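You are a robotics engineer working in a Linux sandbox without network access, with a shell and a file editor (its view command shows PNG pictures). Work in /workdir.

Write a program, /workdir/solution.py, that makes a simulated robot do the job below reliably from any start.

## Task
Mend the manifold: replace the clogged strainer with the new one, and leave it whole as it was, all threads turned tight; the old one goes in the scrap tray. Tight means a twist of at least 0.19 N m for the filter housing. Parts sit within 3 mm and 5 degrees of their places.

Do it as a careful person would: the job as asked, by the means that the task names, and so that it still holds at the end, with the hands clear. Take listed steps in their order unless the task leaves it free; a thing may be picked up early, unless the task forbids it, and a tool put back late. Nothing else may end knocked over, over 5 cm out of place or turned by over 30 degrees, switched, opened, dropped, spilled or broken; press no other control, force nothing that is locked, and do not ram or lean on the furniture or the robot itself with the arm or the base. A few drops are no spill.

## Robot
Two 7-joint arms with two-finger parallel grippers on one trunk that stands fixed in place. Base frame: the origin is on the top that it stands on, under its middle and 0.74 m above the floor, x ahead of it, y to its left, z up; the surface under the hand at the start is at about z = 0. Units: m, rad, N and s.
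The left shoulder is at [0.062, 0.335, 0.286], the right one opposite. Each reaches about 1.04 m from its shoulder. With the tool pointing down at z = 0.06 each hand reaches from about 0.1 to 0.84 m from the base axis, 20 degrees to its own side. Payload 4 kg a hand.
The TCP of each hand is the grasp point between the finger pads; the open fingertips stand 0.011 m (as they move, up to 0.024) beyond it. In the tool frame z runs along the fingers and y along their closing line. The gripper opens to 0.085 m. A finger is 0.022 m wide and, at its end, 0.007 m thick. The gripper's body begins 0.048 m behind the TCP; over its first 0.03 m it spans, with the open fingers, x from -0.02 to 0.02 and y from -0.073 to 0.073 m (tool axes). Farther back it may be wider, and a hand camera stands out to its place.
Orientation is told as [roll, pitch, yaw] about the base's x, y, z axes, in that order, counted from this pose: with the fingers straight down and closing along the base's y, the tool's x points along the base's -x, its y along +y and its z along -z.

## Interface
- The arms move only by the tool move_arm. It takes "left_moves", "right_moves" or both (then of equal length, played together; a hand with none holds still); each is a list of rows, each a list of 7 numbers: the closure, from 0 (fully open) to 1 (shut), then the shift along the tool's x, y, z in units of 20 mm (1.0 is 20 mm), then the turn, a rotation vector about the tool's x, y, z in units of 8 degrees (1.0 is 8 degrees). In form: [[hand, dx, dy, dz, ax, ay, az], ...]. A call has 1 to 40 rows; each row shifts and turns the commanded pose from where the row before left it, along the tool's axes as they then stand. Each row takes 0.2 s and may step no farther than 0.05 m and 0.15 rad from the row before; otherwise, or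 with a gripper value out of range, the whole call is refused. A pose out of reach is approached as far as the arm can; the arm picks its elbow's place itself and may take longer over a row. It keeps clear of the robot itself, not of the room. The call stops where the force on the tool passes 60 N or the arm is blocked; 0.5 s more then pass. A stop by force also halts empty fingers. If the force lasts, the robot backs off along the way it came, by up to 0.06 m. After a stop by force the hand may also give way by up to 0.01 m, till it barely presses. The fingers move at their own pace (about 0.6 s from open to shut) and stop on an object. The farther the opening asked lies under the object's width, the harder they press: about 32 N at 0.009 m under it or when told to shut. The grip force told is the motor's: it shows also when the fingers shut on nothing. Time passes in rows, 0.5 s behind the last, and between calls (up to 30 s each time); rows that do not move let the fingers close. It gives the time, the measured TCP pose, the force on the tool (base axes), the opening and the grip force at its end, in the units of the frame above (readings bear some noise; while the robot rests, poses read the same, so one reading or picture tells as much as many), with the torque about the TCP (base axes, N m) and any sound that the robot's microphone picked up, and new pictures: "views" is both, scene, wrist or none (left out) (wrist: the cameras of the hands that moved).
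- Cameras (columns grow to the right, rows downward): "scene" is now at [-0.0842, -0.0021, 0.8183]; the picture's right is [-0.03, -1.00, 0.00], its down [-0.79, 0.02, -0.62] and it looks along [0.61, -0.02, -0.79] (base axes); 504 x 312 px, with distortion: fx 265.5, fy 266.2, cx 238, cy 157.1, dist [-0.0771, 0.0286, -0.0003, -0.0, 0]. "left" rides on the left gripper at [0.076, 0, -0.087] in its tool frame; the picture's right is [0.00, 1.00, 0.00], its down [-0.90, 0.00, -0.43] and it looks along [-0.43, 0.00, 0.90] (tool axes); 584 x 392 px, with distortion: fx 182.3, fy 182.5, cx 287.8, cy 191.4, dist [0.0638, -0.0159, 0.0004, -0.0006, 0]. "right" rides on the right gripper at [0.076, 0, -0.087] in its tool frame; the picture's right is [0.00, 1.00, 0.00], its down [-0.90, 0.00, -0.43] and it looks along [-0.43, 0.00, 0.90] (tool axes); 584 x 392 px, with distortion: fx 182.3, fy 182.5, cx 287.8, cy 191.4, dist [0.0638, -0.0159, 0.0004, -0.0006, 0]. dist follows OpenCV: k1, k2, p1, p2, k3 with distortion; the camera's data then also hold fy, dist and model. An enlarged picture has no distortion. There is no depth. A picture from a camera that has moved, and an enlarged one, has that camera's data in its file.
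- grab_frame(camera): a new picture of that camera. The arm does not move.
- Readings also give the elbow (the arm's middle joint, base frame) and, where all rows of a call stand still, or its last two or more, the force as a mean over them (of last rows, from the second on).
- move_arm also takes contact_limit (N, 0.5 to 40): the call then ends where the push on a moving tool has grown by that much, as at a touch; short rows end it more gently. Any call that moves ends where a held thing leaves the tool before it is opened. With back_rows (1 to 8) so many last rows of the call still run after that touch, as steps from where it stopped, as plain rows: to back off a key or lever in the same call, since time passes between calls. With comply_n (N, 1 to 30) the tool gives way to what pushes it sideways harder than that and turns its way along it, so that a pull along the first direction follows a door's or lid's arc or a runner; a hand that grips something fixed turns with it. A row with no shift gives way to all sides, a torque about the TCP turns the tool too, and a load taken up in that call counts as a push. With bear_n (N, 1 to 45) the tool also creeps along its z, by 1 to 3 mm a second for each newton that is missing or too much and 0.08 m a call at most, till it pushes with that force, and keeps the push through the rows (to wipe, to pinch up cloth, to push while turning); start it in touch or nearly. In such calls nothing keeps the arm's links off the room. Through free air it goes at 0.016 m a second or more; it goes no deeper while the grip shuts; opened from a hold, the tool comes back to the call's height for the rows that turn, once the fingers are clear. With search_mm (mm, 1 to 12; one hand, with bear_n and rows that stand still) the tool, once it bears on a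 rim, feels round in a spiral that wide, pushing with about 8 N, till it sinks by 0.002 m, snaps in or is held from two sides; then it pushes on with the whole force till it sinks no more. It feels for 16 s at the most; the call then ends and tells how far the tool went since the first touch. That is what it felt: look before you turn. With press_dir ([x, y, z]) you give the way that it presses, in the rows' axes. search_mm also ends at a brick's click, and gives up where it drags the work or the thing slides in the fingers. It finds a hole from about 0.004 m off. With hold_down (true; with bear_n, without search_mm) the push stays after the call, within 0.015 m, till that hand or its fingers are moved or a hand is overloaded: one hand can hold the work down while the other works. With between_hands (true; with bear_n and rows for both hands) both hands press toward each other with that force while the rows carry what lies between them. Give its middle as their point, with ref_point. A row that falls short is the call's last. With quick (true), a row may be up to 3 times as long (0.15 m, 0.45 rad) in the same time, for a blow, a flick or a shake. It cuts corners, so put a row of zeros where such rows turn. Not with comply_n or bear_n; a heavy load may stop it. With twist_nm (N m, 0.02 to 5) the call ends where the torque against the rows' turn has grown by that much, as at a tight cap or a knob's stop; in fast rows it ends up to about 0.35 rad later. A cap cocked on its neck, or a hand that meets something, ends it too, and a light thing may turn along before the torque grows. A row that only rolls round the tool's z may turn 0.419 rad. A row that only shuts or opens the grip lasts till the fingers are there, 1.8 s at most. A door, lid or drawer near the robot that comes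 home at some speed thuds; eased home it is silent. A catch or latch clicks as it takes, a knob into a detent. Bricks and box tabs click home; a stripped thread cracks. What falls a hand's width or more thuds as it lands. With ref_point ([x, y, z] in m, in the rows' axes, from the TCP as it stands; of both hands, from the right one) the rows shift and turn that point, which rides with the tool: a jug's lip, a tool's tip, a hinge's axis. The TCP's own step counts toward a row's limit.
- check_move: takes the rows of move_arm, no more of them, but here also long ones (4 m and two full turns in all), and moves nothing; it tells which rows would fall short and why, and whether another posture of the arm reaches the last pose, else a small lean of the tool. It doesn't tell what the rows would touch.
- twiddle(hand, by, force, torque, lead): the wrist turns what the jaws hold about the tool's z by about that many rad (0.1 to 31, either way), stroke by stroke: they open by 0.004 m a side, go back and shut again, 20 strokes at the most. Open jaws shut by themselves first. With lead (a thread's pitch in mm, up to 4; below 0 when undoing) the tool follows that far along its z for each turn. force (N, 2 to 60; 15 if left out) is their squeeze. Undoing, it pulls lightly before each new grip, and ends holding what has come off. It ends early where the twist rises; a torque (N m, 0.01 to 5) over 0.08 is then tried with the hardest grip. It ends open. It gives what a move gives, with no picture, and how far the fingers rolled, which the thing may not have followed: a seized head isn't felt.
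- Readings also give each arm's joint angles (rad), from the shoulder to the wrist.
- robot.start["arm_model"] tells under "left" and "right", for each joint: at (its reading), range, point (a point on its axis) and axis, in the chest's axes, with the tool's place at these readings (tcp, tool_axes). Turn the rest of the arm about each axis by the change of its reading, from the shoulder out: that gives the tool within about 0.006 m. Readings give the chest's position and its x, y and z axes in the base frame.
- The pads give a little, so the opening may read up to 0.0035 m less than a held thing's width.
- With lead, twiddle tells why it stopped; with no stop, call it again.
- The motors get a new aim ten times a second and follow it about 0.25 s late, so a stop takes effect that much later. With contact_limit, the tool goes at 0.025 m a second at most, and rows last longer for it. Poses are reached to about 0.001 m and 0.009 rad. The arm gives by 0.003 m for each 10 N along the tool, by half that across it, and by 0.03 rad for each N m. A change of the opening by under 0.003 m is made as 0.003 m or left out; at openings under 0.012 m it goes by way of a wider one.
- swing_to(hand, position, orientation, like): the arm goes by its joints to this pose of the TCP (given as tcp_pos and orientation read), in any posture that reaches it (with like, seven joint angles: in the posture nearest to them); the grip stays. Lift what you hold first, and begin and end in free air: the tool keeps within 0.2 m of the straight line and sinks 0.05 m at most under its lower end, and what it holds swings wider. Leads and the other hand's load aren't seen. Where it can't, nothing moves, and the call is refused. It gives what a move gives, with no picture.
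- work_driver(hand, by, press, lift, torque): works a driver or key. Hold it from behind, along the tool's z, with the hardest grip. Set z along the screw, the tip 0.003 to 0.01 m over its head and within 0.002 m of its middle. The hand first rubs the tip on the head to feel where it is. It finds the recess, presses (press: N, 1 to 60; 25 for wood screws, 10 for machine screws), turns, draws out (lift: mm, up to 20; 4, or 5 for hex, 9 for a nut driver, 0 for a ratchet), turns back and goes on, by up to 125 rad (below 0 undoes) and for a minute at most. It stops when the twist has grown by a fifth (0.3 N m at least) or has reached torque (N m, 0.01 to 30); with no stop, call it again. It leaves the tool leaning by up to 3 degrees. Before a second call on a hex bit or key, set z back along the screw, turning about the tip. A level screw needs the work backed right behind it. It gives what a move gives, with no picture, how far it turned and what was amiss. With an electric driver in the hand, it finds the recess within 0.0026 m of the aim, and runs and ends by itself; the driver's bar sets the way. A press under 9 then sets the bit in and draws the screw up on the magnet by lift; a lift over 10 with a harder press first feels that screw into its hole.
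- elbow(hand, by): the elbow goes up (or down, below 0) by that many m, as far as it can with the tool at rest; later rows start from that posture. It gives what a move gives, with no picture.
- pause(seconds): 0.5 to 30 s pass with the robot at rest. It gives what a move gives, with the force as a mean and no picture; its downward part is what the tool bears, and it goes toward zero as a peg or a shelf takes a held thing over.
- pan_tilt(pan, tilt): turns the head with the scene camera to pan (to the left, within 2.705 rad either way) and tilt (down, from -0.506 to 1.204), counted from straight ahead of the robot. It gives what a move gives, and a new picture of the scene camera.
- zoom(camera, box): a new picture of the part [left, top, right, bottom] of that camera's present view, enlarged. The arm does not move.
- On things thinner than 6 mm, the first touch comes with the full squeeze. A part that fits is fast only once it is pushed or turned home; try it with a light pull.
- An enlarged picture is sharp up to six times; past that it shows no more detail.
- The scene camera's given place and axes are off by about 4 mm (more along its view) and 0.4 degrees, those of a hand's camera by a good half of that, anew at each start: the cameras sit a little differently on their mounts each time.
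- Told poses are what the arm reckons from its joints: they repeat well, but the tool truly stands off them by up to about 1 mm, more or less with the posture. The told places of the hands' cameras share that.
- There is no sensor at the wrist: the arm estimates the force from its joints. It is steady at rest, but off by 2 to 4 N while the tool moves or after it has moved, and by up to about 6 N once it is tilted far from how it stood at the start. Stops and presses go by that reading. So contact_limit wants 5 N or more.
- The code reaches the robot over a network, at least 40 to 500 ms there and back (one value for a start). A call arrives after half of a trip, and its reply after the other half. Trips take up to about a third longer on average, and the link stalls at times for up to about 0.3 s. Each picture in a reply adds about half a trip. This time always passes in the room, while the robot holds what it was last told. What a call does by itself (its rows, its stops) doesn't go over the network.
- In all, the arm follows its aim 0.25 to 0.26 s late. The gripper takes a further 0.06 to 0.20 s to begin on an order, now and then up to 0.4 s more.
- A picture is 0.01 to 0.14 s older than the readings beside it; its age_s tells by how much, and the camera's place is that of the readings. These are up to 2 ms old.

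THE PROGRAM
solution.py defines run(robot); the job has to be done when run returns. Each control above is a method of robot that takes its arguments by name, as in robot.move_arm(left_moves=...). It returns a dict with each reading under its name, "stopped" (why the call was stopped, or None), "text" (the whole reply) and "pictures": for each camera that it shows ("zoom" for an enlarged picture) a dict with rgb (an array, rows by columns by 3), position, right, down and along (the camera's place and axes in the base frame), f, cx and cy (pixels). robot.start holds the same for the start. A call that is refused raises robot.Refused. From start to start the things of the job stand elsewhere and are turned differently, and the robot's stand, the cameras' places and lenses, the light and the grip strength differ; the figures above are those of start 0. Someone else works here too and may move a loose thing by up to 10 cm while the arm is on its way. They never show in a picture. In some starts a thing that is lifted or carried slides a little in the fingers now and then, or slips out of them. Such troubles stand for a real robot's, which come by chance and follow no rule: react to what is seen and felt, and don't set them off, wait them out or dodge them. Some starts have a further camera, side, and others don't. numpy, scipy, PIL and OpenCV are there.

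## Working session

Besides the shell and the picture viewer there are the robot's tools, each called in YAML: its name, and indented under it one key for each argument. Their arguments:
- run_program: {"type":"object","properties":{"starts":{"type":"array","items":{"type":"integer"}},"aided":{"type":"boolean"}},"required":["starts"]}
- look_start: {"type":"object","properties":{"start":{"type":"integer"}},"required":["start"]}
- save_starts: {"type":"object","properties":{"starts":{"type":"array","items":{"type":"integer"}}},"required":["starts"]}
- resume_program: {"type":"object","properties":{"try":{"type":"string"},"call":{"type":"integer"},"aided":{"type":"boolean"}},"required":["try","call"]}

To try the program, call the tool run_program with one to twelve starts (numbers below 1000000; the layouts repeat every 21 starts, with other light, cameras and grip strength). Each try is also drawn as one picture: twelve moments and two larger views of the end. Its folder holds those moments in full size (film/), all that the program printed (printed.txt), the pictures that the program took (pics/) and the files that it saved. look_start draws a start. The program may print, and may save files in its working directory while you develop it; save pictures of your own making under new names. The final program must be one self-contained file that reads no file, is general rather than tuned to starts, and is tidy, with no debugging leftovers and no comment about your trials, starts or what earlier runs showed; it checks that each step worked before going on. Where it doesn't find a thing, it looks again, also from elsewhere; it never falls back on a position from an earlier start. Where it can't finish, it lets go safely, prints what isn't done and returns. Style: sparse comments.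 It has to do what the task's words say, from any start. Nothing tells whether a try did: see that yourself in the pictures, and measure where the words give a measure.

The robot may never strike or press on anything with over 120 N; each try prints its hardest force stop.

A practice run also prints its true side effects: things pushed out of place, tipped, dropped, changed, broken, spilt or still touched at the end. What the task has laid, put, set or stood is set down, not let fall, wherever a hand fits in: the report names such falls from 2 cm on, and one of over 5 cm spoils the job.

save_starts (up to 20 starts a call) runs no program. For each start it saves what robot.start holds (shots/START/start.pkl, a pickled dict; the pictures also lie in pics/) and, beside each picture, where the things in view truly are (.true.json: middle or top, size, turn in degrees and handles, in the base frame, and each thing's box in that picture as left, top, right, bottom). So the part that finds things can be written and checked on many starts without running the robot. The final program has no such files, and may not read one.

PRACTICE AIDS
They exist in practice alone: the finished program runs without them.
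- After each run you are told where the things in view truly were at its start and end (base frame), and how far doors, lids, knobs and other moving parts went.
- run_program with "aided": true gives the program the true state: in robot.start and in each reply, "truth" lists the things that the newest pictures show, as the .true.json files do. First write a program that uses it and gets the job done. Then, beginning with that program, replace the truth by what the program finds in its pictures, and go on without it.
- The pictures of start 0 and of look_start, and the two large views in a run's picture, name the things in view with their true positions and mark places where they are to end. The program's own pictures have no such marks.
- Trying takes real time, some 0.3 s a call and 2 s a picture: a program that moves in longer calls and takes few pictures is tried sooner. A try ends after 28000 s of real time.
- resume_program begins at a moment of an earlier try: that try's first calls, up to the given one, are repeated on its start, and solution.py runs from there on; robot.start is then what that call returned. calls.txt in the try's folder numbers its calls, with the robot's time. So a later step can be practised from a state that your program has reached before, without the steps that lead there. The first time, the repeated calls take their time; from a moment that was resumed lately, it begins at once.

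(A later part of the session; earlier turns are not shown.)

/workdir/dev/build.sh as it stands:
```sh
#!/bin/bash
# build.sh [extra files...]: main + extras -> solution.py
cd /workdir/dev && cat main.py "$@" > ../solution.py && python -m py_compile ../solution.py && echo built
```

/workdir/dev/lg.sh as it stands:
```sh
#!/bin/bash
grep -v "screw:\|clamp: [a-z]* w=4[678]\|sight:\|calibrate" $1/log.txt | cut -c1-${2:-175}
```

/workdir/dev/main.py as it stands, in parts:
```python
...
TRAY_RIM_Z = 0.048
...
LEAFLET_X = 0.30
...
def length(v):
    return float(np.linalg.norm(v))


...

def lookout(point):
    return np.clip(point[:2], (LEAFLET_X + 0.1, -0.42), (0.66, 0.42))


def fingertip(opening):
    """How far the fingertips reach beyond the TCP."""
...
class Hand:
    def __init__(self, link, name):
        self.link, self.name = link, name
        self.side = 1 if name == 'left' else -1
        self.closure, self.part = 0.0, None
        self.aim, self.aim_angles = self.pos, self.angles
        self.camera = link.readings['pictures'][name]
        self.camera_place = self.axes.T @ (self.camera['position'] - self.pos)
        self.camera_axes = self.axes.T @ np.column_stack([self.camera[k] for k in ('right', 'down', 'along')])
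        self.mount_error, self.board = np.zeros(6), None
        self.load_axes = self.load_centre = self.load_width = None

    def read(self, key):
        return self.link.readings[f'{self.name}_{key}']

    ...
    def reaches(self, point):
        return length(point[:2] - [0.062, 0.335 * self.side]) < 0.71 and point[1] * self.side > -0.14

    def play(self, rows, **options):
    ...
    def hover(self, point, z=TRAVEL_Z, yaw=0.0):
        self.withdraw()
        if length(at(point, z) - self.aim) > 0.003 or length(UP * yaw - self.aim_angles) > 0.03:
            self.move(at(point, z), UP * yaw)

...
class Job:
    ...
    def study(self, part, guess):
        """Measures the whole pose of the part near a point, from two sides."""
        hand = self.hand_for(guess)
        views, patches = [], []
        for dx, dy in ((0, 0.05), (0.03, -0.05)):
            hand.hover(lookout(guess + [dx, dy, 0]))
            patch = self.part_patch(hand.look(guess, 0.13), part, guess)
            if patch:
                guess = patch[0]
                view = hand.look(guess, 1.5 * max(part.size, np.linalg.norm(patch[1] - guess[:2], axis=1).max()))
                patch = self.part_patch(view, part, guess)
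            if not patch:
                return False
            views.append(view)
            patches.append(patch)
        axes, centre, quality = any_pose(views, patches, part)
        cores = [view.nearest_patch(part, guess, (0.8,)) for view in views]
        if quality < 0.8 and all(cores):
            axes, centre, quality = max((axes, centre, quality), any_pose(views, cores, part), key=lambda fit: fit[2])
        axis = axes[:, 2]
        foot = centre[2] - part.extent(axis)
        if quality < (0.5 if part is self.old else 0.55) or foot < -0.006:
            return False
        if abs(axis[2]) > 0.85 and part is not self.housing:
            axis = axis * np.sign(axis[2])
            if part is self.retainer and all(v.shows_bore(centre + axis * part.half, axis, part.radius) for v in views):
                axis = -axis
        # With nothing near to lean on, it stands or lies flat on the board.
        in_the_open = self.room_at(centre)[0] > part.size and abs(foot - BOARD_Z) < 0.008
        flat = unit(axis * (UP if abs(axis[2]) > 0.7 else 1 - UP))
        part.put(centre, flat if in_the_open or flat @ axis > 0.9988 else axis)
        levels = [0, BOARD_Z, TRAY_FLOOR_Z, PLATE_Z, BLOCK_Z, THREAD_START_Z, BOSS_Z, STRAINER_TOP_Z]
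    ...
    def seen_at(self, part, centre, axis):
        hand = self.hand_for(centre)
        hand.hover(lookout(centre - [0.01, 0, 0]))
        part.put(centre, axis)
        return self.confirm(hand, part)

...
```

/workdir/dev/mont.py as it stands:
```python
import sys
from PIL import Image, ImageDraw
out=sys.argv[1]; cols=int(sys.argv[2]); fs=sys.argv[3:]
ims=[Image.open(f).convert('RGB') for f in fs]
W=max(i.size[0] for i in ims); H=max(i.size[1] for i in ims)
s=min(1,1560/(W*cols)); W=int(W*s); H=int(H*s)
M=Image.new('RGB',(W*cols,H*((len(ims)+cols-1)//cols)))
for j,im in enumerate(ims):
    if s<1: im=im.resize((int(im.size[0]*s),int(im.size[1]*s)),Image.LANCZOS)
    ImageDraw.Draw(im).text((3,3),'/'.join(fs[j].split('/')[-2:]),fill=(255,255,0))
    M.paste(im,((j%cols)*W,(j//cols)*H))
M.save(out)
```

```bash
cd /workdir; dev/lg.sh runs/022_start30 220 | sed -n 20,140p; ls runs/022_start30
```

```text
 254.7 clamp: right w=24.0 gf=42 load=[ 0.5  0.  18.1] F=[2.5, -0.4, 0.0]
 256.8 feel: False pos [530.3  -0.2 172.3] foot 146.2 F=[0.1, 0.1, 0.0] snd=pop
 259.6 check_hold: ok last fit [ 0.4 -0.4 18.9] tilt -0.1 model [ 0.5  0.  18.1] q=1.04 #19 | err [ 0.6 -0.2 -0.1] tilt 0
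 263.5 check_hold: ok last fit [ 0.2 -0.3 17.8] tilt -0.1 model [ 0.5  0.  18.1] q=1.03 #20 | err [ 0.  -0.6 -2.6] tilt 0
 276.2 glide: stop pos [ 418.5 -210.8   42.8] F=[0.0, 0.9, 1.3]
 277.6 glide: stop pos [ 418.9 -210.7   42.8] F=[0.3, 0.2, 0.7]
 277.6 feel: True pos [ 418.9 -210.7   42.8] foot 16.6 F=[0.3, 0.2, 0.7] snd=pop
 281.8 confirm: True retainer c=[ 418.3 -211.    26. ] ax=[0.0, 0.0, 1.0] q=0.99 #21 | err [ 0.3 -1.   0. ] tilt 0
done: take off the retainer
 285.0 confirm: True clogged strainer c=[529.8  -0.4 107.5] ax=[0.0, 0.0, 1.0] q=0.92 #22 | err [-0.2 -0.4 -0.5] tilt 0
 285.0 best_grip: tcp [529.8  -0.4 133.6] ang [0. 0. 0.] w 26 m 26
 289.6 confirm: True clogged strainer c=[529.8  -0.1 107.5] ax=[0.0, 0.0, 1.0] q=0.92 #23 | err [-0.2 -0.1 -0.5] tilt 0
 296.6 clamp: right w=26.0 gf=42 load=[-0.1 -0.  25.9] F=[0.9, -0.2, 0.3]
 298.7 feel: False pos [529.4   0.2 145.3] foot 91.9 F=[0.2, 0.0, -0.1] snd=pop
 302.2 check_hold: ok last fit [-0.4  0.1 27.1] tilt -0.1 model [-0.1 -0.  25.9] q=0.77 #24 | err [-0.3 -0.6 -0.3] tilt 0
STRESS drop clogged strainer [534.  -24.3 193.9]
trying again: the clogged strainer slipped out of the fingers
 317.5 study: False clogged strainer c=[534.  -24.3 193.9] ax=[0.0, 0.0, 1.0] guess [534.  -24.3  30.8] q=0.40 #26
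 326.8 study: False clogged strainer c=[534.  -24.3 193.9] ax=[0.0, 0.0, 1.0] guess [392.3 -72.1  30.8] q=0.40 #26
 342.3 study: False clogged strainer c=[534.  -24.3 193.9] ax=[0.0, 0.0, 1.0] guess [408.9 -27.8  30.8] q=0.40 #26
 349.0 study: False clogged strainer c=[534.  -24.3 193.9] ax=[0.0, 0.0, 1.0] guess [ 451.3 -381.7   30.8] q=0.38 #28
 366.6 study: False clogged strainer c=[534.  -24.3 193.9] ax=[0.0, 0.0, 1.0] guess [554.3 -11.1  30.8] q=0.36 #30
 375.5 study: False clogged strainer c=[534.  -24.3 193.9] ax=[0.0, 0.0, 1.0] guess [519.4   8.1  30.8] q=0.33 #32
trying again: the left hand did not get to its place
 404.0 study: False clogged strainer c=[534.  -24.3 193.9] ax=[0.0, 0.0, 1.0] guess [534.  -24.3  30.8] q=0.35 #34
 413.3 study: False clogged strainer c=[534.  -24.3 193.9] ax=[0.0, 0.0, 1.0] guess [392.1 -71.9  30.8] q=0.35 #34
 432.4 study: False clogged strainer c=[534.  -24.3 193.9] ax=[0.0, 0.0, 1.0] guess [408.6 -28.6  30.8] q=0.11 #36
 439.2 study: False clogged strainer c=[534.  -24.3 193.9] ax=[0.0, 0.0, 1.0] guess [ 452.1 -381.3   30.8] q=0.42 #38
 449.2 study: True clogged strainer c=[277.5 164.7 121.9] ax=[-0.0, 1.0, -0.0] guess [261.7 174.9  30.8] q=0.53 #40
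 453.7 best_grip: tcp [281.4 164.7 135.3] ang [16.   0.  90.3] w 26 m 26
 461.9 confirm: True clogged strainer c=[277.9 166.3 121.9] ax=[0.03, 1.0, 0.0] q=0.44 #41
trying again: the fingers missed the clogged strainer
 483.9 study: True clogged strainer c=[277.4 164.9 120.6] ax=[-0.0, 1.0, -0.0] guess [277.9 166.3  30.8] q=0.53 #43
 488.5 best_grip: tcp [281.3 164.9 134.1] ang [16.  0. 90.] w 26 m 26
 496.5 confirm: True clogged strainer c=[277.5 167.7 120.6] ax=[0.02, 1.0, 0.0] q=0.44 #44
trying again: the fingers missed the clogged strainer
 518.4 study: False clogged strainer c=[277.5 167.7 120.6] ax=[0.02, 1.0, 0.0] guess [277.5 167.7  30.8] q=0.47 #46
 533.2 study: False clogged strainer c=[277.5 167.7 120.6] ax=[0.02, 1.0, 0.0] guess [392.  -72.7  30.8] q=0.47 #46
 539.1 study: False clogged strainer c=[277.5 167.7 120.6] ax=[0.02, 1.0, 0.0] guess [ 659.7 -136.5   30.8] q=0.76 #48
 551.0 study: True clogged strainer c=[277.4 193.9 121. ] ax=[0.0, 1.0, 0.05] guess [261.4 174.8  30.8] q=0.40 #50
 555.6 best_grip: tcp [281.3 194.  134.5] ang [16.   0.  90.7] w 26 m 26
 563.4 confirm: False clogged strainer c=[277.4 193.9 121. ] ax=[0.0, 1.0, 0.05] q=0.28 #51
trying again: the clogged strainer is not where it was
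 577.7 study: False clogged strainer c=[277.4 193.9 121. ] ax=[0.0, 1.0, 0.05] guess [277.4 193.9  30.8] q=0.42 #53
 592.8 study: False clogged strainer c=[277.4 193.9 121. ] ax=[0.0, 1.0, 0.05] guess [392.8 -72.2  30.8] q=0.42 #53
 603.4 study: False clogged strainer c=[277.4 193.9 121. ] ax=[0.0, 1.0, 0.05] guess [261.9 175.3  30.8] q=0.45 #55
 614.3 study: False clogged strainer c=[277.4 193.9 121. ] ax=[0.0, 1.0, 0.05] guess [661.4 -91.   30.8] q=0.45 #57
 625.8 study: False clogged strainer c=[277.4 193.9 121. ] ax=[0.0, 1.0, 0.05] guess [408.7 -28.4  30.8] q=0.03 #59
 632.4 study: False clogged strainer c=[277.4 193.9 121. ] ax=[0.0, 1.0, 0.05] guess [ 451.9 -381.1   30.8] q=0.39 #61
 653.5 study: False clogged strainer c=[277.4 193.9 121. ] ax=[0.0, 1.0, 0.05] guess [555.  -12.5  30.8] q=0.32 #63
trying again: the left hand did not get to its place
 675.1 study: False clogged strainer c=[277.4 193.9 121. ] ax=[0.0, 1.0, 0.05] guess [277.4 193.9  30.8] q=0.36 #65
 690.1 study: False clogged strainer c=[277.4 193.9 121. ] ax=[0.0, 1.0, 0.05] guess [392.3 -72.1  30.8] q=0.36 #65
 695.7 study: False clogged strainer c=[277.4 193.9 121. ] ax=[0.0, 1.0, 0.05] guess [ 659.6 -130.8   30.8] q=0.74 #67
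 707.3 study: False clogged strainer c=[277.4 193.9 121. ] ax=[0.0, 1.0, 0.05] guess [262.7 175.4  30.8] q=0.40 #69
 718.4 study: False clogged strainer c=[277.4 193.9 121. ] ax=[0.0, 1.0, 0.05] guess [659.5 -90.4  30.8] q=0.31 #71
 728.6 study: False clogged strainer c=[277.4 193.9 121. ] ax=[0.0, 1.0, 0.05] guess [ 451.3 -380.9   30.8] q=0.34 #73
 734.0 study: False clogged strainer c=[277.4 193.9 121. ] ax=[0.0, 1.0, 0.05] guess [408.3 -28.5  30.8] q=0.34 #73
 756.4 study: False clogged strainer c=[277.4 193.9 121. ] ax=[0.0, 1.0, 0.05] guess [555.5   1.   30.8] q=0.26 #75
 761.0 study: False clogged strainer c=[277.4 193.9 121. ] ax=[0.0, 1.0, 0.05] guess [519.9   7.5  30.8] q=0.26 #75
trying again: the left hand did not get to its place
 782.9 study: False clogged strainer c=[277.4 193.9 121. ] ax=[0.0, 1.0, 0.05] guess [277.4 193.9  30.8] q=0.42 #77
 795.7 study: False clogged strainer c=[277.4 193.9 121. ] ax=[0.0, 1.0, 0.05] guess [ 699.4 -182.1   30.8] q=0.76 #79
 804.8 study: False clogged strainer c=[277.4 193.9 121. ] ax=[0.0, 1.0, 0.05] guess [392.1 -72.1  30.8] q=0.76 #79
 815.6 study: False clogged strainer c=[277.4 193.9 121. ] ax=[0.0, 1.0, 0.05] guess [261.1 175.1  30.8] q=0.48 #81
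 826.7 study: False clogged strainer c=[277.4 193.9 121. ] ax=[0.0, 1.0, 0.05] guess [660.8 -91.6  30.8] q=0.47 #83
 834.9 study: False clogged strainer c=[277.4 193.9 121. ] ax=[0.0, 1.0, 0.05] guess [408.8 -28.2  30.8] q=0.47 #83
 841.8 study: False clogged strainer c=[277.4 193.9 121. ] ax=[0.0, 1.0, 0.05] guess [ 450.4 -381.7   30.8] q=0.39 #85
 862.6 study: False clogged strainer c=[277.4 193.9 121. ] ax=[0.0, 1.0, 0.05] guess [555.5   3.4  30.8] q=0.34 #87
 867.2 study: False clogged strainer c=[277.4 193.9 121. ] ax=[0.0, 1.0, 0.05] guess [520.    7.9  30.8] q=0.34 #87
 871.6 study: False clogged strainer c=[277.4 193.9 121. ] ax=[0.0, 1.0, 0.05] guess [552.4 -40.7  30.8] q=0.26 #89
trying again: the left hand did not get to its place
 894.3 study: False clogged strainer c=[277.4 193.9 121. ] ax=[0.0, 1.0, 0.05] guess [277.4 193.9  30.8] q=0.42 #91
 907.1 study: False clogged strainer c=[277.4 193.9 121. ] ax=[0.0, 1.0, 0.05] guess [ 698.4 -186.5   30.8] q=0.74 #93
 916.4 study: False clogged strainer c=[277.4 193.9 121. ] ax=[0.0, 1.0, 0.05] guess [391.8 -72.6  30.8] q=0.74 #93
 922.1 study: False clogged strainer c=[277.4 193.9 121. ] ax=[0.0, 1.0, 0.05] guess [ 658.7 -134.4   30.8] q=0.74 #95
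 933.9 study: False clogged strainer c=[277.4 193.9 121. ] ax=[0.0, 1.0, 0.05] guess [262.  175.3  30.8] q=0.25 #97
 945.1 study: False clogged strainer c=[277.4 193.9 121. ] ax=[0.0, 1.0, 0.05] guess [661.1 -95.2  30.8] q=0.44 #99
 953.3 study: False clogged strainer c=[277.4 193.9 121. ] ax=[0.0, 1.0, 0.05] guess [408.5 -28.3  30.8] q=0.44 #99
 960.1 study: False clogged strainer c=[277.4 193.9 121. ] ax=[0.0, 1.0, 0.05] guess [ 452.2 -381.1   30.8] q=0.36 #101
 980.9 study: False clogged strainer c=[277.4 193.9 121. ] ax=[0.0, 1.0, 0.05] guess [556.3 -12.7  30.8] q=0.29 #103
trying again: the left hand did not get to its place
1003.0 study: False clogged strainer c=[277.4 193.9 121. ] ax=[0.0, 1.0, 0.05] guess [277.4 193.9  30.8] q=0.42 #105
1018.1 study: False clogged strainer c=[277.4 193.9 121. ] ax=[0.0, 1.0, 0.05] guess [392.  -72.4  30.8] q=0.42 #105
1020.1 study: False clogged strainer c=[277.4 193.9 121. ] ax=[0.0, 1.0, 0.05] guess [304.8 -97.4  30.8] q=0.42 #105
1031.2 study: True clogged strainer c=[278.5 164.  123.9] ax=[0.02, 1.0, 0.07] guess [262.  175.3  30.8] q=0.40 #107
1035.9 best_grip: tcp [280.4 163.9 137.8] ang [ 8.   0.  89.6] w 26 m 26
1042.4 confirm: True clogged strainer c=[273.7 164.7 123.9] ax=[0.0, 1.0, 0.07] q=0.45 #108
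1044.1 confirm: True clogged strainer c=[272.2 162.5 123.9] ax=[0.02, 1.0, 0.07] q=0.44 #109
trying again: the fingers missed the clogged strainer
1065.3 study: True clogged strainer c=[277.4 190.3 121.4] ax=[-0.02, 1.0, -0.0] guess [272.2 162.5  30.8] q=0.57 #111
1070.0 best_grip: tcp [281.3 190.3 134.9] ang [16.   0.  90.9] w 26 m 26
1078.0 confirm: False clogged strainer c=[277.4 190.3 121.4] ax=[-0.02, 1.0, -0.0] q=0.39 #112
trying again: the clogged strainer is not where it was
1092.4 study: False clogged strainer c=[277.4 190.3 121.4] ax=[-0.02, 1.0, -0.0] guess [277.4 190.3  30.8] q=0.41 #114
1107.6 study: False clogged strainer c=[277.4 190.3 121.4] ax=[-0.02, 1.0, -0.0] guess [392.2 -72.1  30.8] q=0.41 #114
1118.4 study: False clogged strainer c=[277.4 190.3 121.4] ax=[-0.02, 1.0, -0.0] guess [261.7 175.3  30.8] q=0.45 #116
1129.4 study: False clogged strainer c=[277.4 190.3 121.4] ax=[-0.02, 1.0, -0.0] guess [660.6 -91.2  30.8] q=0.76 #118
1137.5 study: False clogged strainer c=[277.4 190.3 121.4] ax=[-0.02, 1.0, -0.0] guess [408.6 -28.6  30.8] q=0.76 #118
1144.4 study: False clogged strainer c=[277.4 190.3 121.4] ax=[-0.02, 1.0, -0.0] guess [ 451.9 -382.2   30.8] q=0.38 #120
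1165.4 study: False clogged strainer c=[277.4 190.3 121.4] ax=[-0.02, 1.0, -0.0] guess [555.4 -11.2  30.8] q=0.31 #122
1170.2 study: False clogged strainer c=[277.4 190.3 121.4] ax=[-0.02, 1.0, -0.0] guess [520.6   9.1  30.8] q=0.31 #122
trying again: the left hand did not get to its place
could not put the clogged strainer in the tray: it kept going wrong
1188.8 study: True new strainer c=[441.1 106.5  45.5] ax=[0.0, -0.0, 1.0] guess [441.3 106.5  30.8] q=0.96 #124 | err [ 0.1  0.5 -0.5] tilt 0
1188.8 best_grip: tcp [441.1 106.5  71.6] ang [0. 0. 0.] w 26 m 26
1195.2 confirm: True new strainer c=[440.6 106.3  45.5] ax=[0.0, 0.0, 1.0] q=1.00 #125 | err [-0.4  0.3 -0.5] tilt 0
1202.3 clamp: left w=26.0 gf=41 load=[ 0.1  0.  25.3] F=[0.2, 1.7, 2.9]
STRESS drop new strainer [440.3 106.4 153.1]
trying again: the new strainer slipped out of the fingers
1219.2 study: True new strainer c=[441.2 106.7  45.5] ax=[0.0, -0.0, 1.0] guess [440.3 106.4  30.8] q=0.96 #127 | err [ 0.2 -0.3 -0.5] tilt 0
1219.2 best_grip: tcp [441.2 106.7  71.6] ang [0. 0. 0.] w 26 m 26
1225.6 confirm: True new strainer c=[440.6 106.6  45.5] ax=[0.0, 0.0, 1.0] q=1.00 #128 | err [-0.4 -0.4 -0.5] tilt 0
1235.0 clamp: left w=25.7 gf=42 load=[-0.3  0.  25.3] F=[0.8, 0.0, 0.4]
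trying again: the new strainer slipped out of the fingers
1247.7 study: True new strainer c=[435.6 106.5  45.5] ax=[0.0, -0.0, 1.0] guess [440.6 106.2  30.8] q=0.96 #130 | err [ 0.6  0.5 -0.5] tilt 0
1247.7 best_grip: tcp [435.6 106.5  71.6] ang [0. 0. 0.] w 26 m 26
1254.2 confirm: True new strainer c=[434.9 106.1  45.5] ax=[0.0, 0.0, 1.0] q=1.00 #131 | err [-0.1  0.1 -0.5] tilt 0
1260.7 clamp: left w=25.2 gf=42 load=[ 0.2 -0.  26.1] F=[-0.2, 1.7, 1.3]
1264.3 check_hold: ok last fit [-0.3 -0.  28. ] tilt 0.5 model [ 0.2 -0.  26.1] q=1.07 #132 | err [-0.1 -0.3 -0. ] tilt 0
1267.5 check_hold: ok last fit [-1.1  0.2 28.3] tilt 0.8 model [ 0.2 -0.  26.1] q=1.06 #133 | err [-0.4 -0.1  0.2] tilt 0
calls.txt
d001_cal.jpg
d002_cal.jpg
d003_cal.jpg
d004_cal.jpg
d005_cal.jpg
d006_cal.jpg
d007_cal.jpg
d008_cal.jpg
d009_study_new_strainer.jpg
d010_study_new_strainer.jpg
d011_study_housing.jpg
d012_study_housing.jpg
d013_confirm_housing.jpg
d014_inhand_housing.jpg
d015_inhand_housing.jpg
d016_confirm_housing.jpg
d017_confirm_retainer.jpg
d018_confirm_retainer.jpg
d019_inhand_retainer.jpg
d020_inhand_retainer.jpg
d021_confirm_retainer.jpg
d022_confirm_clogged_strainer.jpg
d023_confirm_clogged_strainer.jpg
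d024_inhand_clogged_strainer.jpg
d025_study_clogged_strainer.jpg
d026_study_clogged_strainer.jpg
d027_study_clogged_strainer.jpg
d028_study_clogged_strainer.jpg
d029_study_clogged_strainer.jpg
d030_study_clogged_strainer.jpg
d031_study_clogged_strainer.jpg
d032_study_clogged_strainer.jpg
d033_study_clogged_strainer.jpg
d034_study_clogged_strainer.jpg
d035_study_clogged_strainer.jpg
d036_study_clogged_strainer.jpg
d037_study_clogged_strainer.jpg
d038_study_clogged_strainer.jpg
d039_study_clogged_strainer.jpg
d040_study_clogged_strainer.jpg
d041_confirm_clogged_strainer.jpg
d042_study_clogged_strainer.jpg
d043_study_clogged_strainer.jpg
d044_confirm_clogged_strainer.jpg
d045_study_clogged_strainer.jpg
d046_study_clogged_strainer.jpg
d047_study_clogged_strainer.jpg
d048_study_clogged_strainer.jpg
d049_study_clogged_strainer.jpg
d050_study_clogged_strainer.jpg
d051_confirm_clogged_strainer.jpg
d052_study_clogged_strainer.jpg
d053_study_clogged_strainer.jpg
d054_study_clogged_strainer.jpg
d055_study_clogged_strainer.jpg
d056_study_clogged_strainer.jpg
d057_study_clogged_strainer.jpg
d058_study_clogged_strainer.jpg
d059_study_clogged_strainer.jpg
d060_study_clogged_strainer.jpg
d061_study_clogged_strainer.jpg
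d062_study_clogged_strainer.jpg
d063_study_clogged_strainer.jpg
d064_study_clogged_strainer.jpg
d065_study_clogged_strainer.jpg
d066_study_clogged_strainer.jpg
d067_study_clogged_strainer.jpg
d068_study_clogged_strainer.jpg
d069_study_clogged_strainer.jpg
d070_study_clogged_strainer.jpg
d071_study_clogged_strainer.jpg
d072_study_clogged_strainer.jpg
d073_study_clogged_strainer.jpg
d074_study_clogged_strainer.jpg
d075_study_clogged_strainer.jpg
d076_study_clogged_strainer.jpg
d077_study_clogged_strainer.jpg
d078_study_clogged_strainer.jpg
d079_study_clogged_strainer.jpg
d080_study_clogged_strainer.jpg
d081_study_clogged_strainer.jpg
d082_study_clogged_strainer.jpg
d083_study_clogged_strainer.jpg
d084_study_clogged_strainer.jpg
d085_study_clogged_strainer.jpg
d086_study_clogged_strainer.jpg
d087_study_clogged_strainer.jpg
d088_study_clogged_strainer.jpg
d089_study_clogged_strainer.jpg
d090_study_clogged_strainer.jpg
d091_study_clogged_strainer.jpg
d092_study_clogged_strainer.jpg
d093_study_clogged_strainer.jpg
d094_study_clogged_strainer.jpg
d095_study_clogged_strainer.jpg
d096_study_clogged_strainer.jpg
d097_study_clogged_strainer.jpg
d098_study_clogged_strainer.jpg
d099_study_clogged_strainer.jpg
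d100_study_clogged_strainer.jpg
d101_study_clogged_strainer.jpg
d102_study_clogged_strainer.jpg
d103_study_clogged_strainer.jpg
d104_study_clogged_strainer.jpg
d105_study_clogged_strainer.jpg
d106_study_clogged_strainer.jpg
d107_study_clogged_strainer.jpg
d108_confirm_clogged_strainer.jpg
d109_confirm_clogged_strainer.jpg
d110_study_clogged_strainer.jpg
d111_study_clogged_strainer.jpg
d112_confirm_clogged_strainer.jpg
d113_study_clogged_strainer.jpg
d114_study_clogged_strainer.jpg
d115_study_clogged_strainer.jpg
d116_study_clogged_strainer.jpg
d117_study_clogged_strainer.jpg
d118_study_clogged_strainer.jpg
d119_study_clogged_strainer.jpg
d120_study_clogged_strainer.jpg
d121_study_clogged_strainer.jpg
d122_study_clogged_strainer.jpg
d123_study_new_strainer.jpg
d124_study_new_strainer.jpg
d125_confirm_new_strainer.jpg
d126_study_new_strainer.jpg
d127_study_new_strainer.jpg
d128_confirm_new_strainer.jpg
d129_study_new_strainer.jpg
d130_study_new_strainer.jpg
d131_confirm_new_strainer.jpg
d132_inhand_new_strainer.jpg
d133_inhand_new_strainer.jpg
d134_plate.jpg
d135_inhand_new_strainer.jpg
d136_confirm_new_strainer.jpg
d137_study_retainer.jpg
d138_study_retainer.jpg
d139_confirm_retainer.jpg
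d140_inhand_retainer.jpg
d141_inhand_retainer.jpg
d142_plate.jpg
d143_inhand_retainer.jpg
d144_confirm_retainer.jpg
d145_study_housing.jpg
d146_study_housing.jpg
d147_confirm_housing.jpg
d148_inhand_housing.jpg
d149_study_housing.jpg
d150_study_housing.jpg
d151_confirm_housing.jpg
d152_inhand_housing.jpg
d153_inhand_housing.jpg
d154_study_housing.jpg
d155_study_housing.jpg
d156_confirm_housing.jpg
d157_inhand_housing.jpg
d158_inhand_housing.jpg
d159_inhand_housing.jpg
d160_inhand_housing.jpg
d161_study_housing.jpg
d162_study_housing.jpg
d163_confirm_housing.jpg
d164_inhand_housing.jpg
d165_inhand_housing.jpg
d166_plate.jpg
d167_inhand_housing.jpg
d168_confirm_housing.jpg
film
film.png
log.txt
pics
printed.txt
solution.py
```

```bash
cd /workdir; r=runs/022_start30; python dev/mont.py m0.png 4 $r/d025* $r/d026* $r/d029* $r/d030* $r/d031* $r/d032* $r/d039* $r/d040* $r/d041* $r/d047* $r/d048* $r/d079*; grep -n "" $r/calls.txt | sed -n 150,260p | cut -c1-200
```

```text
150:150 313.7 s zoom
151:151 314.2 s zoom
152:152 317.5 s move_arm
153:153 317.8 s zoom
154:154 318.3 s zoom
155:155 321.6 s move_arm
156:156 322.0 s zoom
157:157 324.4 s move_arm
158:158 324.7 s zoom
159:159 325.2 s zoom
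160:160 326.8 s move_arm
161:161 327.1 s zoom
162:162 330.5 s move_arm
163:163 333.4 s move_arm
164:164 333.7 s zoom
165:165 336.8 s move_arm
166:166 338.6 s move_arm
167:167 339.0 s zoom
168:168 342.3 s move_arm
169:169 342.6 s zoom
170:170 346.2 s move_arm
171:171 346.5 s zoom
172:172 347.0 s zoom
173:173 349.0 s move_arm
174:174 349.4 s zoom
175:175 349.9 s zoom
176:176 352.3 s move_arm
177:177 354.1 s move_arm
178:178 354.5 s zoom
179:179 356.5 s move_arm
180:180 360.0 s move_arm
181:181 360.3 s zoom
182:182 362.5 s move_arm
183:183 362.9 s zoom
184:184 363.4 s zoom
185:185 366.6 s move_arm
186:186 367.1 s zoom
187:187 367.6 s zoom
188:188 371.4 s move_arm
189:189 371.8 s zoom
190:190 372.3 s zoom
191:191 375.5 s move_arm
192:192 375.9 s zoom
193:193 376.5 s zoom
194:194 379.9 s move_arm
195:195 382.8 s move_arm
196:196 383.1 s zoom
197:197 383.6 s zoom
198:198 386.7 s move_arm
199:199 387.8 s move_arm
200:200 389.1 s move_arm
201:201 391.4 s pause
202:202 396.0 s move_arm
203:203 399.9 s move_arm
204:204 400.2 s zoom
205:205 400.7 s zoom
206:206 404.0 s move_arm
207:207 404.3 s zoom
208:208 404.9 s zoom
209:209 408.1 s move_arm
210:210 408.4 s zoom
211:211 410.8 s move_arm
212:212 411.1 s zoom
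213:213 411.7 s zoom
214:214 413.3 s move_arm
215:215 413.8 s zoom
216:216 417.3 s move_arm
217:217 420.2 s move_arm
218:218 420.5 s zoom
219:219 423.5 s move_arm
220:220 425.4 s move_arm
221:221 425.7 s zoom
222:222 429.1 s move_arm
223:223 429.4 s zoom
224:224 430.0 s zoom
225:225 432.4 s move_arm
226:226 432.8 s zoom
227:227 433.3 s zoom
228:228 436.3 s move_arm
229:229 436.6 s zoom
230:230 437.1 s zoom
231:231 439.2 s move_arm
232:232 439.5 s zoom
233:233 440.0 s zoom
234:234 442.3 s move_arm
235:235 444.1 s move_arm
236:236 444.5 s zoom
237:237 446.4 s move_arm
238:238 446.7 s zoom
239:239 447.2 s zoom
240:240 449.2 s move_arm
241:241 449.5 s zoom
242:242 450.1 s zoom
243:243 453.7 s move_arm
244:244 457.3 s move_arm
245:245 459.0 s move_arm
246:246 460.4 s move_arm
247:247 461.9 s move_arm
248:248 462.2 s zoom
249:249 463.7 s move_arm
250:250 466.8 s move_arm
251:251 468.4 s move_arm
252:252 469.9 s move_arm
253:253 471.9 s move_arm
254:254 473.4 s move_arm
255:255 474.9 s move_arm
256:256 477.2 s pause
257:257 481.0 s move_arm
258:258 481.5 s zoom
259:259 481.9 s zoom
260:260 483.9 s move_arm
```

View /workdir/m0.png

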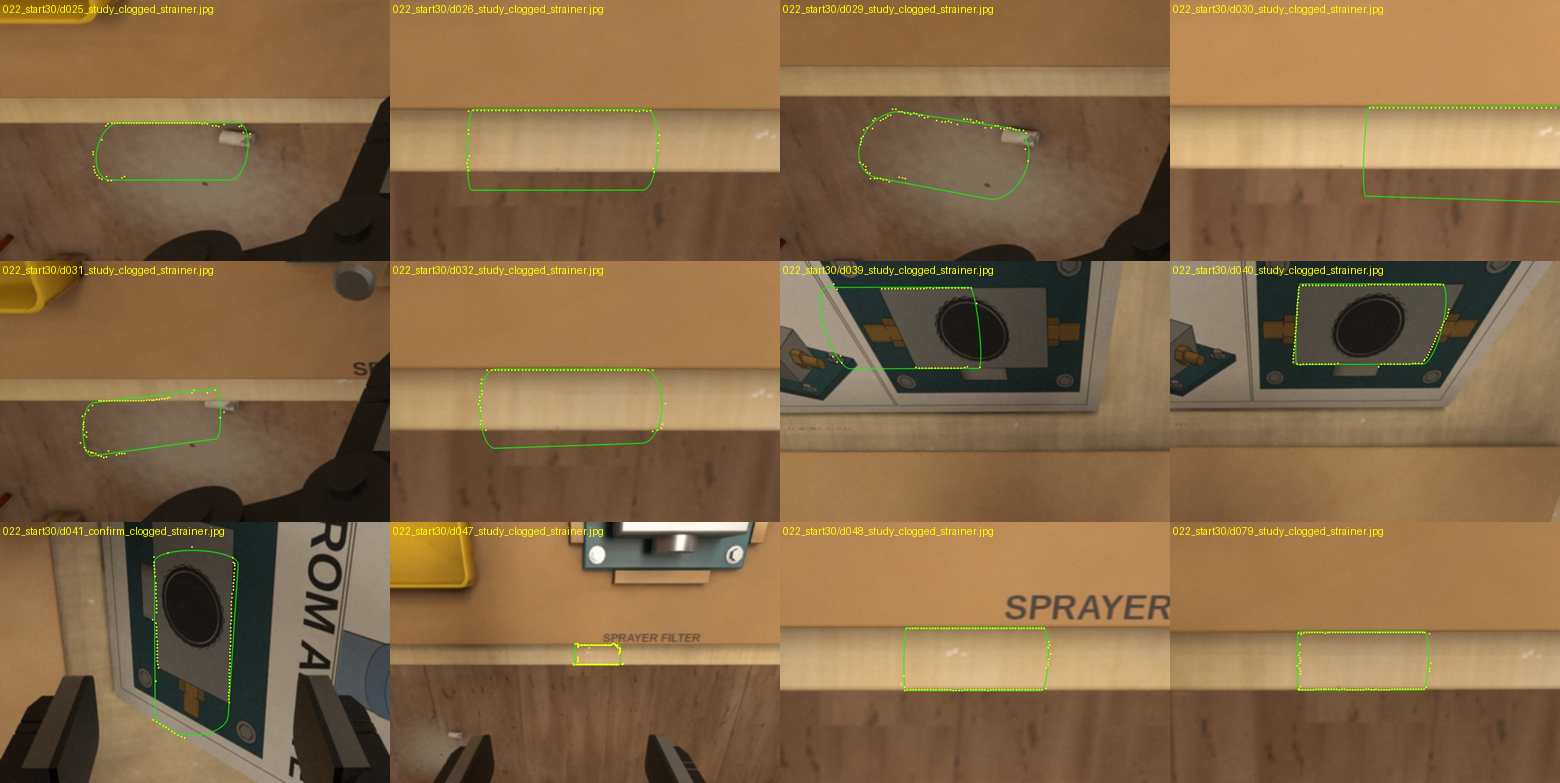

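```bash
cd /workdir; cp dev/main.py dev/main_v22.py; python - <<'E'
import re
p='dev/main.py'; s=open(p).read()
s=s.replace('''def lookout(point):
    return np.clip(point[:2], (LEAFLET_X + 0.1, -0.42), (0.66, 0.42))


''','')
s=s.replace('''        self.side = 1 if name == 'left' else -1
''','''        self.side = 1 if name == 'left' else -1
        self.shoulder = np.array([0.062, 0.335 * self.side])
''')
s=s.replace('''        return length(point[:2] - [0.062, 0.335 * self.side]) < 0.71 and point[1] * self.side > -0.14
''','''        return length(point[:2] - self.shoulder) < 0.71 and point[1] * self.side > -0.14

    def lookout(self, point):
        """A place near the point over which the hand can hover."""
        out = np.clip(point[:2], (LEAFLET_X + 0.1, -0.42), (0.66, 0.42)) - self.shoulder
        return self.shoulder + out * min(1, 0.69 / length(out))
''')
s=s.replace("hand.hover(lookout(guess + [dx, dy, 0]))","hand.hover(hand.lookout(guess + [dx, dy, 0]))")
s=s.replace("hand.hover(lookout(centre - [0.01, 0, 0]))","hand.hover(hand.lookout(centre - [0.01, 0, 0]))")
s=s.replace('''        if quality < (0.5 if part is self.old else 0.55) or foot < -0.006:
            return False
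''','''        supports = [other.centre for other in (self.plate, *self.parts) if other is not part and other.centre is not None]
        afloat = foot > TRAY_RIM_Z + 0.006 and all(length((centre - support)[:2]) > 0.07 for support in supports)
        if quality < (0.5 if part is self.old else 0.55) or foot < -0.006 or afloat:
            return False
''')
open(p,'w').write(s)
E
grep -n "lookout" dev/main.py; dev/build.sh debug.py; dev/lg.sh runs/022_start27 200 | grep -n -B8 -A8 "did not get"
```

```text
436:    def lookout(self, point):
680:            hand.hover(hand.lookout(guess + [dx, dy, 0]))
727:        hand.hover(hand.lookout(centre - [0.01, 0, 0]))
built
87-done: press the retainer home
88- 437.8 study: True housing c=[400.5 -80.   66. ] ax=[0.0, 0.0, 1.0] guess [399.9 -79.9  42.2] q=0.98 #52 | err [-0.5  0.   0. ] tilt 0
89- 437.8 best_grip: tcp [400.5 -80.   93.9] ang [0. 0. 0.] w 48 m 26
90- 443.0 confirm: True housing c=[399.7 -79.8  66. ] ax=[0.0, 0.0, 1.0] q=0.97 #53 | err [-1.3  0.2  0. ] tilt 0
91- 453.4 check_hold: ok last fit [-0.4 -0.1 29.3] tilt -0.4 model [-0.1 -0.  27.7] q=1.00 #54 | err [-1.   0.3 -0.2] tilt 0
92-STRESS drop housing [517.6  -6.1 219.2]
93-trying again: the housing slipped out of the fingers
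94- 469.4 study: False housing c=[517.6  -6.1 219.2] ax=[-0.0, 0.0, 1.0] guess [517.6  -6.1  42.2] q=0.15 #56
95:trying again: the left hand did not get to its place
96- 498.6 study: True housing c=[509.3   9.9 161.8] ax=[0.55, -0.21, -0.81] guess [517.6  -6.1  42.2] q=0.93 #58 | err [ 2.3  3.9 -2.2] tilt 37
97- 498.6 best_grip: tcp [509.3   9.9 164.5] ang [  0.    0.  -20.6] w 48 m 26
98- 503.6 confirm: True housing c=[508.    5.7 161.8] ax=[0.57, -0.15, -0.81] q=0.85 #59 | err [ 1.  -0.3 -2.2] tilt 37
99- 504.9 confirm: True housing c=[508.1   5.9 161.8] ax=[0.57, -0.15, -0.81] q=0.85 #60 | err [ 1.1 -0.1 -2.2] tilt 37
100- 515.3 check_hold: ok last fit [-0.7 -0.1  5.6] tilt 143.6 model [-0.7 -0.   4.2] q=0.93 #61 | err [ 0.9  0.  -1.6] tilt 37
101- 520.3 check_hold: ok last fit [-1.7  0.4  4.5] tilt 141.3 model [-0.7 -0.   4.2] q=0.86 #62 | err [-0.1 -2.3  1.1] tilt 90
102- 534.7 glide: stop pos [398.3 -74.8  44.7] F=[-1.4, -0.3, 0.1]
103- 535.9 glide: stop pos [398.3 -74.7  44.7] F=[-1.1, -0.6, 0.7]
```

run_program:
  starts: [21,34,35,36,37,38,39,40,42,43,44,45]

```text
start 21: the program ran to its end; ended at 600 s after 347 calls; force stops 0; side effects: none; picture: runs/023_start21/film.png
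truly, at the start (base frame, m): new strainer middle [0.444, 0.085, 0.046], turned -51.0 degrees; filter housing middle [0.53, 0.0, 0.114], turned 90.0 degrees; manifold scrap top [0.55, -0.24, 0.022], turned 90.0 degrees; scrap tray middle [0.55, -0.24, 0.033], turned 90.0 degrees; sprayer manifold middle [0.53, 0.0, 0.082], turned 90.0 degrees; sprayer filter board middle [0.49, 0.0, 0.016], turned 90.0 degrees; leaflet middle [0.183, -0.012, 0.133], turned 94.0 degrees
truly, at the end (base frame, m): new strainer middle [0.529, -0.001, 0.108], turned -51.0 degrees; filter housing middle [0.53, 0.0, 0.114], turned -96.0 degrees; clogged strainer middle [0.55, -0.241, 0.05], turned 90.0 degrees; manifold scrap top [0.55, -0.24, 0.022], turned 90.0 degrees; scrap tray middle [0.55, -0.24, 0.033], turned 90.0 degrees; sprayer manifold middle [0.53, 0.0, 0.082], turned 90.0 degrees
600 the manifold is mended

start 34: the program ran to its end; ended at 679 s after 354 calls; force stops 0; side effects: none; picture: runs/023_start34/film.png
truly, at the start (base frame, m): new strainer middle [0.498, 0.24, 0.046], turned 132.0 degrees; filter housing middle [0.53, 0.0, 0.114], turned 90.0 degrees; manifold scrap top [0.55, -0.24, 0.022], turned 90.0 degrees; sprayer manifold middle [0.53, 0.0, 0.082], turned 90.0 degrees; scrap tray middle [0.55, -0.24, 0.033], turned 90.0 degrees; sprayer filter board middle [0.49, 0.0, 0.016], turned 90.0 degrees; leaflet middle [0.164, 0.05, 0.133], turned 90.0 degrees
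truly, at the end (base frame, m): new strainer middle [0.529, 0.0, 0.108], turned 133.0 degrees; filter housing middle [0.53, 0.0, 0.114], turned -96.0 degrees; clogged strainer middle [0.549, -0.241, 0.05], turned 90.0 degrees; manifold scrap top [0.55, -0.24, 0.022], turned 90.0 degrees; scrap tray middle [0.55, -0.24, 0.033], turned 90.0 degrees; sprayer manifold middle [0.53, 0.0, 0.082], turned 90.0 degrees
679 the manifold is mended

start 35: the program ran to its end; ended at 712 s after 343 calls; force stops 0; side effects: none; picture: runs/023_start35/film.png
truly, at the start (base frame, m): new strainer middle [0.526, 0.133, 0.046], turned -174.0 degrees; filter housing middle [0.53, 0.0, 0.114], turned 90.0 degrees; manifold scrap top [0.55, -0.24, 0.022], turned 90.0 degrees; sprayer manifold middle [0.53, 0.0, 0.082], turned 90.0 degrees; scrap tray middle [0.55, -0.24, 0.033], turned 90.0 degrees; sprayer filter board middle [0.49, 0.0, 0.016], turned 90.0 degrees; leaflet middle [0.176, -0.045, 0.133], turned 91.0 degrees
truly, at the end (base frame, m): new strainer middle [0.53, -0.001, 0.108], turned -174.0 degrees; filter housing middle [0.53, 0.0, 0.114], turned -96.0 degrees; clogged strainer middle [0.55, -0.242, 0.05], turned 90.0 degrees; manifold scrap top [0.55, -0.24, 0.022], turned 90.0 degrees; scrap tray middle [0.55, -0.24, 0.033], turned 90.0 degrees; sprayer manifold middle [0.53, 0.0, 0.082], turned 90.0 degrees
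712 the manifold is mended

start 36: the program ran to its end; ended at 575 s after 332 calls; force stops 0; side effects: none; picture: runs/023_start36/film.png
truly, at the start (base frame, m): new strainer middle [0.497, 0.198, 0.046], turned -126.0 degrees; filter housing middle [0.53, 0.0, 0.114], turned 90.0 degrees; manifold scrap top [0.55, -0.24, 0.022], turned 90.0 degrees; scrap tray middle [0.55, -0.24, 0.033], turned 90.0 degrees; leaflet middle [0.195, 0.049, 0.133], turned 90.0 degrees; sprayer manifold middle [0.53, 0.0, 0.082], turned 90.0 degrees; sprayer filter board middle [0.49, 0.0, 0.016], turned 90.0 degrees
truly, at the end (base frame, m): new strainer middle [0.531, 0.001, 0.108], turned -126.0 degrees; filter housing middle [0.531, 0.001, 0.114], turned -96.0 degrees; clogged strainer middle [0.551, -0.241, 0.05], turned 90.0 degrees; manifold scrap top [0.55, -0.239, 0.022], turned 90.0 degrees; scrap tray middle [0.55, -0.239, 0.033], turned 90.0 degrees; sprayer manifold middle [0.531, 0.001, 0.082], turned 90.0 degrees
575 the manifold is mended

start 37: the program ran to its end; ended at 609 s after 336 calls; force stops 0; side effects: none; picture: runs/023_start37/film.png
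truly, at the start (base frame, m): new strainer middle [0.519, 0.129, 0.046], turned 23.0 degrees; filter housing middle [0.53, 0.0, 0.114], turned 90.0 degrees; manifold scrap top [0.55, -0.24, 0.022], turned 90.0 degrees; scrap tray middle [0.55, -0.24, 0.033], turned 90.0 degrees; sprayer manifold middle [0.53, 0.0, 0.082], turned 90.0 degrees; leaflet middle [0.2, 0.027, 0.133], turned 90.0 degrees; sprayer filter board middle [0.49, 0.0, 0.016], turned 90.0 degrees
truly, at the end (base frame, m): new strainer middle [0.531, 0.001, 0.108], turned 23.0 degrees; filter housing middle [0.531, 0.001, 0.114], turned 87.0 degrees; clogged strainer middle [0.55, -0.24, 0.05], turned 90.0 degrees; manifold scrap top [0.55, -0.239, 0.022], turned 90.0 degrees; scrap tray middle [0.55, -0.239, 0.033], turned 90.0 degrees; sprayer manifold middle [0.531, 0.001, 0.082], turned 90.0 degrees
608 the manifold is mended

start 38: the program ran to its end; ended at 578 s after 330 calls; force stops 0; side effects: none; picture: runs/023_start38/film.png
truly, at the start (base frame, m): new strainer middle [0.621, 0.177, 0.046], turned 135.0 degrees; filter housing middle [0.53, 0.0, 0.114], turned 90.0 degrees; manifold scrap top [0.55, -0.24, 0.022], turned 90.0 degrees; scrap tray middle [0.55, -0.24, 0.033], turned 90.0 degrees; leaflet middle [0.18, 0.007, 0.133], turned 95.0 degrees; sprayer manifold middle [0.53, 0.0, 0.082], turned 90.0 degrees; sprayer filter board middle [0.49, 0.0, 0.016], turned 90.0 degrees
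truly, at the end (base frame, m): new strainer middle [0.529, -0.001, 0.108], turned 135.0 degrees; filter housing middle [0.529, 0.0, 0.114], turned -96.0 degrees; clogged strainer middle [0.551, -0.243, 0.05], turned 90.0 degrees; manifold scrap top [0.55, -0.24, 0.022], turned 90.0 degrees; scrap tray middle [0.55, -0.24, 0.033], turned 90.0 degrees; sprayer manifold middle [0.529, 0.0, 0.082], turned 90.0 degrees
578 the manifold is mended

start 39: the program ran to its end; ended at 794 s after 377 calls; force stops 0; side effects: none; picture: runs/023_start39/film.png
truly, at the start (base frame, m): new strainer middle [0.526, 0.228, 0.046], turned 179.0 degrees; filter housing middle [0.53, 0.0, 0.114], turned 90.0 degrees; manifold scrap top [0.55, -0.24, 0.022], turned 90.0 degrees; scrap tray middle [0.55, -0.24, 0.033], turned 90.0 degrees; sprayer manifold middle [0.53, 0.0, 0.082], turned 90.0 degrees; sprayer filter board middle [0.49, 0.0, 0.016], turned 90.0 degrees; leaflet middle [0.179, -0.051, 0.133], turned 95.0 degrees
truly, at the end (base frame, m): new strainer middle [0.53, 0.001, 0.108], turned 179.0 degrees; filter housing middle [0.53, 0.001, 0.114], turned -97.0 degrees; clogged strainer middle [0.549, -0.241, 0.05], turned 90.0 degrees; manifold scrap top [0.55, -0.24, 0.022], turned 90.0 degrees; scrap tray middle [0.55, -0.24, 0.033], turned 90.0 degrees; sprayer manifold middle [0.53, 0.001, 0.082], turned 90.0 degrees
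411 trying again: the retainer is not where it was
794 the manifold is mended

start 40: the program ran to its end; ended at 607 s after 341 calls; force stops 0; side effects: none; picture: runs/023_start40/film.png
truly, at the start (base frame, m): new strainer middle [0.45, 0.134, 0.046], turned -99.0 degrees; filter housing middle [0.53, 0.0, 0.114], turned 90.0 degrees; manifold scrap top [0.55, -0.24, 0.022], turned 90.0 degrees; leaflet middle [0.156, 0.05, 0.133], turned 90.0 degrees; sprayer manifold middle [0.53, 0.0, 0.082], turned 90.0 degrees; sprayer filter board middle [0.49, 0.0, 0.016], turned 90.0 degrees; scrap tray middle [0.55, -0.24, 0.033], turned 90.0 degrees
truly, at the end (base frame, m): new strainer middle [0.529, 0.001, 0.108], turned -99.0 degrees; filter housing middle [0.529, 0.001, 0.114], turned -97.0 degrees; clogged strainer middle [0.551, -0.24, 0.05], turned 90.0 degrees; manifold scrap top [0.55, -0.24, 0.022], turned 90.0 degrees; scrap tray middle [0.55, -0.24, 0.033], turned 90.0 degrees; sprayer manifold middle [0.529, 0.001, 0.082], turned 90.0 degrees
607 the manifold is mended

start 42: the program ran to its end; ended at 593 s after 333 calls; force stops 0; side effects: none; picture: runs/023_start42/film.png
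truly, at the start (base frame, m): new strainer middle [0.444, 0.085, 0.046], turned -51.0 degrees; filter housing middle [0.53, 0.0, 0.114], turned 90.0 degrees; manifold scrap top [0.55, -0.24, 0.022], turned 90.0 degrees; scrap tray middle [0.55, -0.24, 0.033], turned 90.0 degrees; leaflet middle [0.183, -0.012, 0.133], turned 94.0 degrees; sprayer manifold middle [0.53, 0.0, 0.082], turned 90.0 degrees; sprayer filter board middle [0.49, 0.0, 0.016], turned 90.0 degrees
truly, at the end (base frame, m): new strainer middle [0.53, 0.001, 0.108], turned -51.0 degrees; filter housing middle [0.53, 0.0, 0.114], turned 90.0 degrees; clogged strainer middle [0.55, -0.242, 0.05], turned 90.0 degrees; manifold scrap top [0.55, -0.24, 0.022], turned 90.0 degrees; scrap tray middle [0.55, -0.24, 0.033], turned 90.0 degrees; sprayer manifold middle [0.53, 0.0, 0.082], turned 89.0 degrees
592 the manifold is mended

start 43: the program ran to its end; ended at 625 s after 318 calls; force stops 0; side effects: none; picture: runs/023_start43/film.png
truly, at the start (base frame, m): new strainer middle [0.502, 0.15, 0.046], turned -81.0 degrees; filter housing middle [0.53, 0.0, 0.114], turned 90.0 degrees; manifold scrap top [0.55, -0.24, 0.022], turned 90.0 degrees; scrap tray middle [0.55, -0.24, 0.033], turned 90.0 degrees; sprayer manifold middle [0.53, 0.0, 0.082], turned 90.0 degrees; sprayer filter board middle [0.49, 0.0, 0.016], turned 90.0 degrees; leaflet middle [0.183, -0.018, 0.133], turned 88.0 degrees
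truly, at the end (base frame, m): new strainer middle [0.53, 0.001, 0.108], turned -81.0 degrees; filter housing middle [0.53, 0.001, 0.114], turned 89.0 degrees; clogged strainer middle [0.55, -0.241, 0.05], turned 90.0 degrees; manifold scrap top [0.55, -0.24, 0.022], turned 90.0 degrees; scrap tray middle [0.55, -0.24, 0.033], turned 90.0 degrees; sprayer manifold middle [0.53, 0.001, 0.082], turned 89.0 degrees
625 the manifold is mended

start 44: the program ran to its end; ended at 634 s after 322 calls; force stops 0; side effects: none; picture: runs/023_start44/film.png
truly, at the start (base frame, m): new strainer middle [0.532, 0.249, 0.046], turned 96.0 degrees; filter housing middle [0.53, 0.0, 0.114], turned 90.0 degrees; manifold scrap top [0.55, -0.24, 0.022], turned 90.0 degrees; leaflet middle [0.178, -0.016, 0.133], turned 87.0 degrees; sprayer manifold middle [0.53, 0.0, 0.082], turned 90.0 degrees; sprayer filter board middle [0.49, 0.0, 0.016], turned 90.0 degrees; scrap tray middle [0.55, -0.24, 0.033], turned 90.0 degrees
truly, at the end (base frame, m): new strainer middle [0.53, 0.0, 0.108], turned 96.0 degrees; filter housing middle [0.53, 0.0, 0.114], turned -92.0 degrees; clogged strainer middle [0.549, -0.243, 0.05], turned 90.0 degrees; manifold scrap top [0.55, -0.24, 0.022], turned 90.0 degrees; scrap tray middle [0.55, -0.24, 0.033], turned 90.0 degrees; sprayer manifold middle [0.53, 0.0, 0.082], turned 89.0 degrees
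634 the manifold is mended

start 45: the program ran to its end; ended at 739 s after 371 calls; force stops 0; side effects: none; picture: runs/023_start45/film.png
truly, at the start (base frame, m): new strainer middle [0.469, 0.193, 0.046], turned 134.0 degrees; filter housing middle [0.53, 0.0, 0.114], turned 90.0 degrees; manifold scrap top [0.55, -0.24, 0.022], turned 90.0 degrees; scrap tray middle [0.55, -0.24, 0.033], turned 90.0 degrees; leaflet middle [0.168, 0.047, 0.133], turned 92.0 degrees; sprayer manifold middle [0.53, 0.0, 0.082], turned 90.0 degrees; sprayer filter board middle [0.49, 0.0, 0.016], turned 90.0 degrees
truly, at the end (base frame, m): new strainer middle [0.53, 0.0, 0.108], turned 135.0 degrees; filter housing middle [0.53, 0.0, 0.114], turned -96.0 degrees; clogged strainer middle [0.55, -0.241, 0.05], turned 78.0 degrees; manifold scrap top [0.55, -0.24, 0.022], turned 90.0 degrees; scrap tray middle [0.55, -0.24, 0.033], turned 90.0 degrees; sprayer manifold middle [0.53, 0.0, 0.082], turned 90.0 degrees
738 the manifold is mended
```

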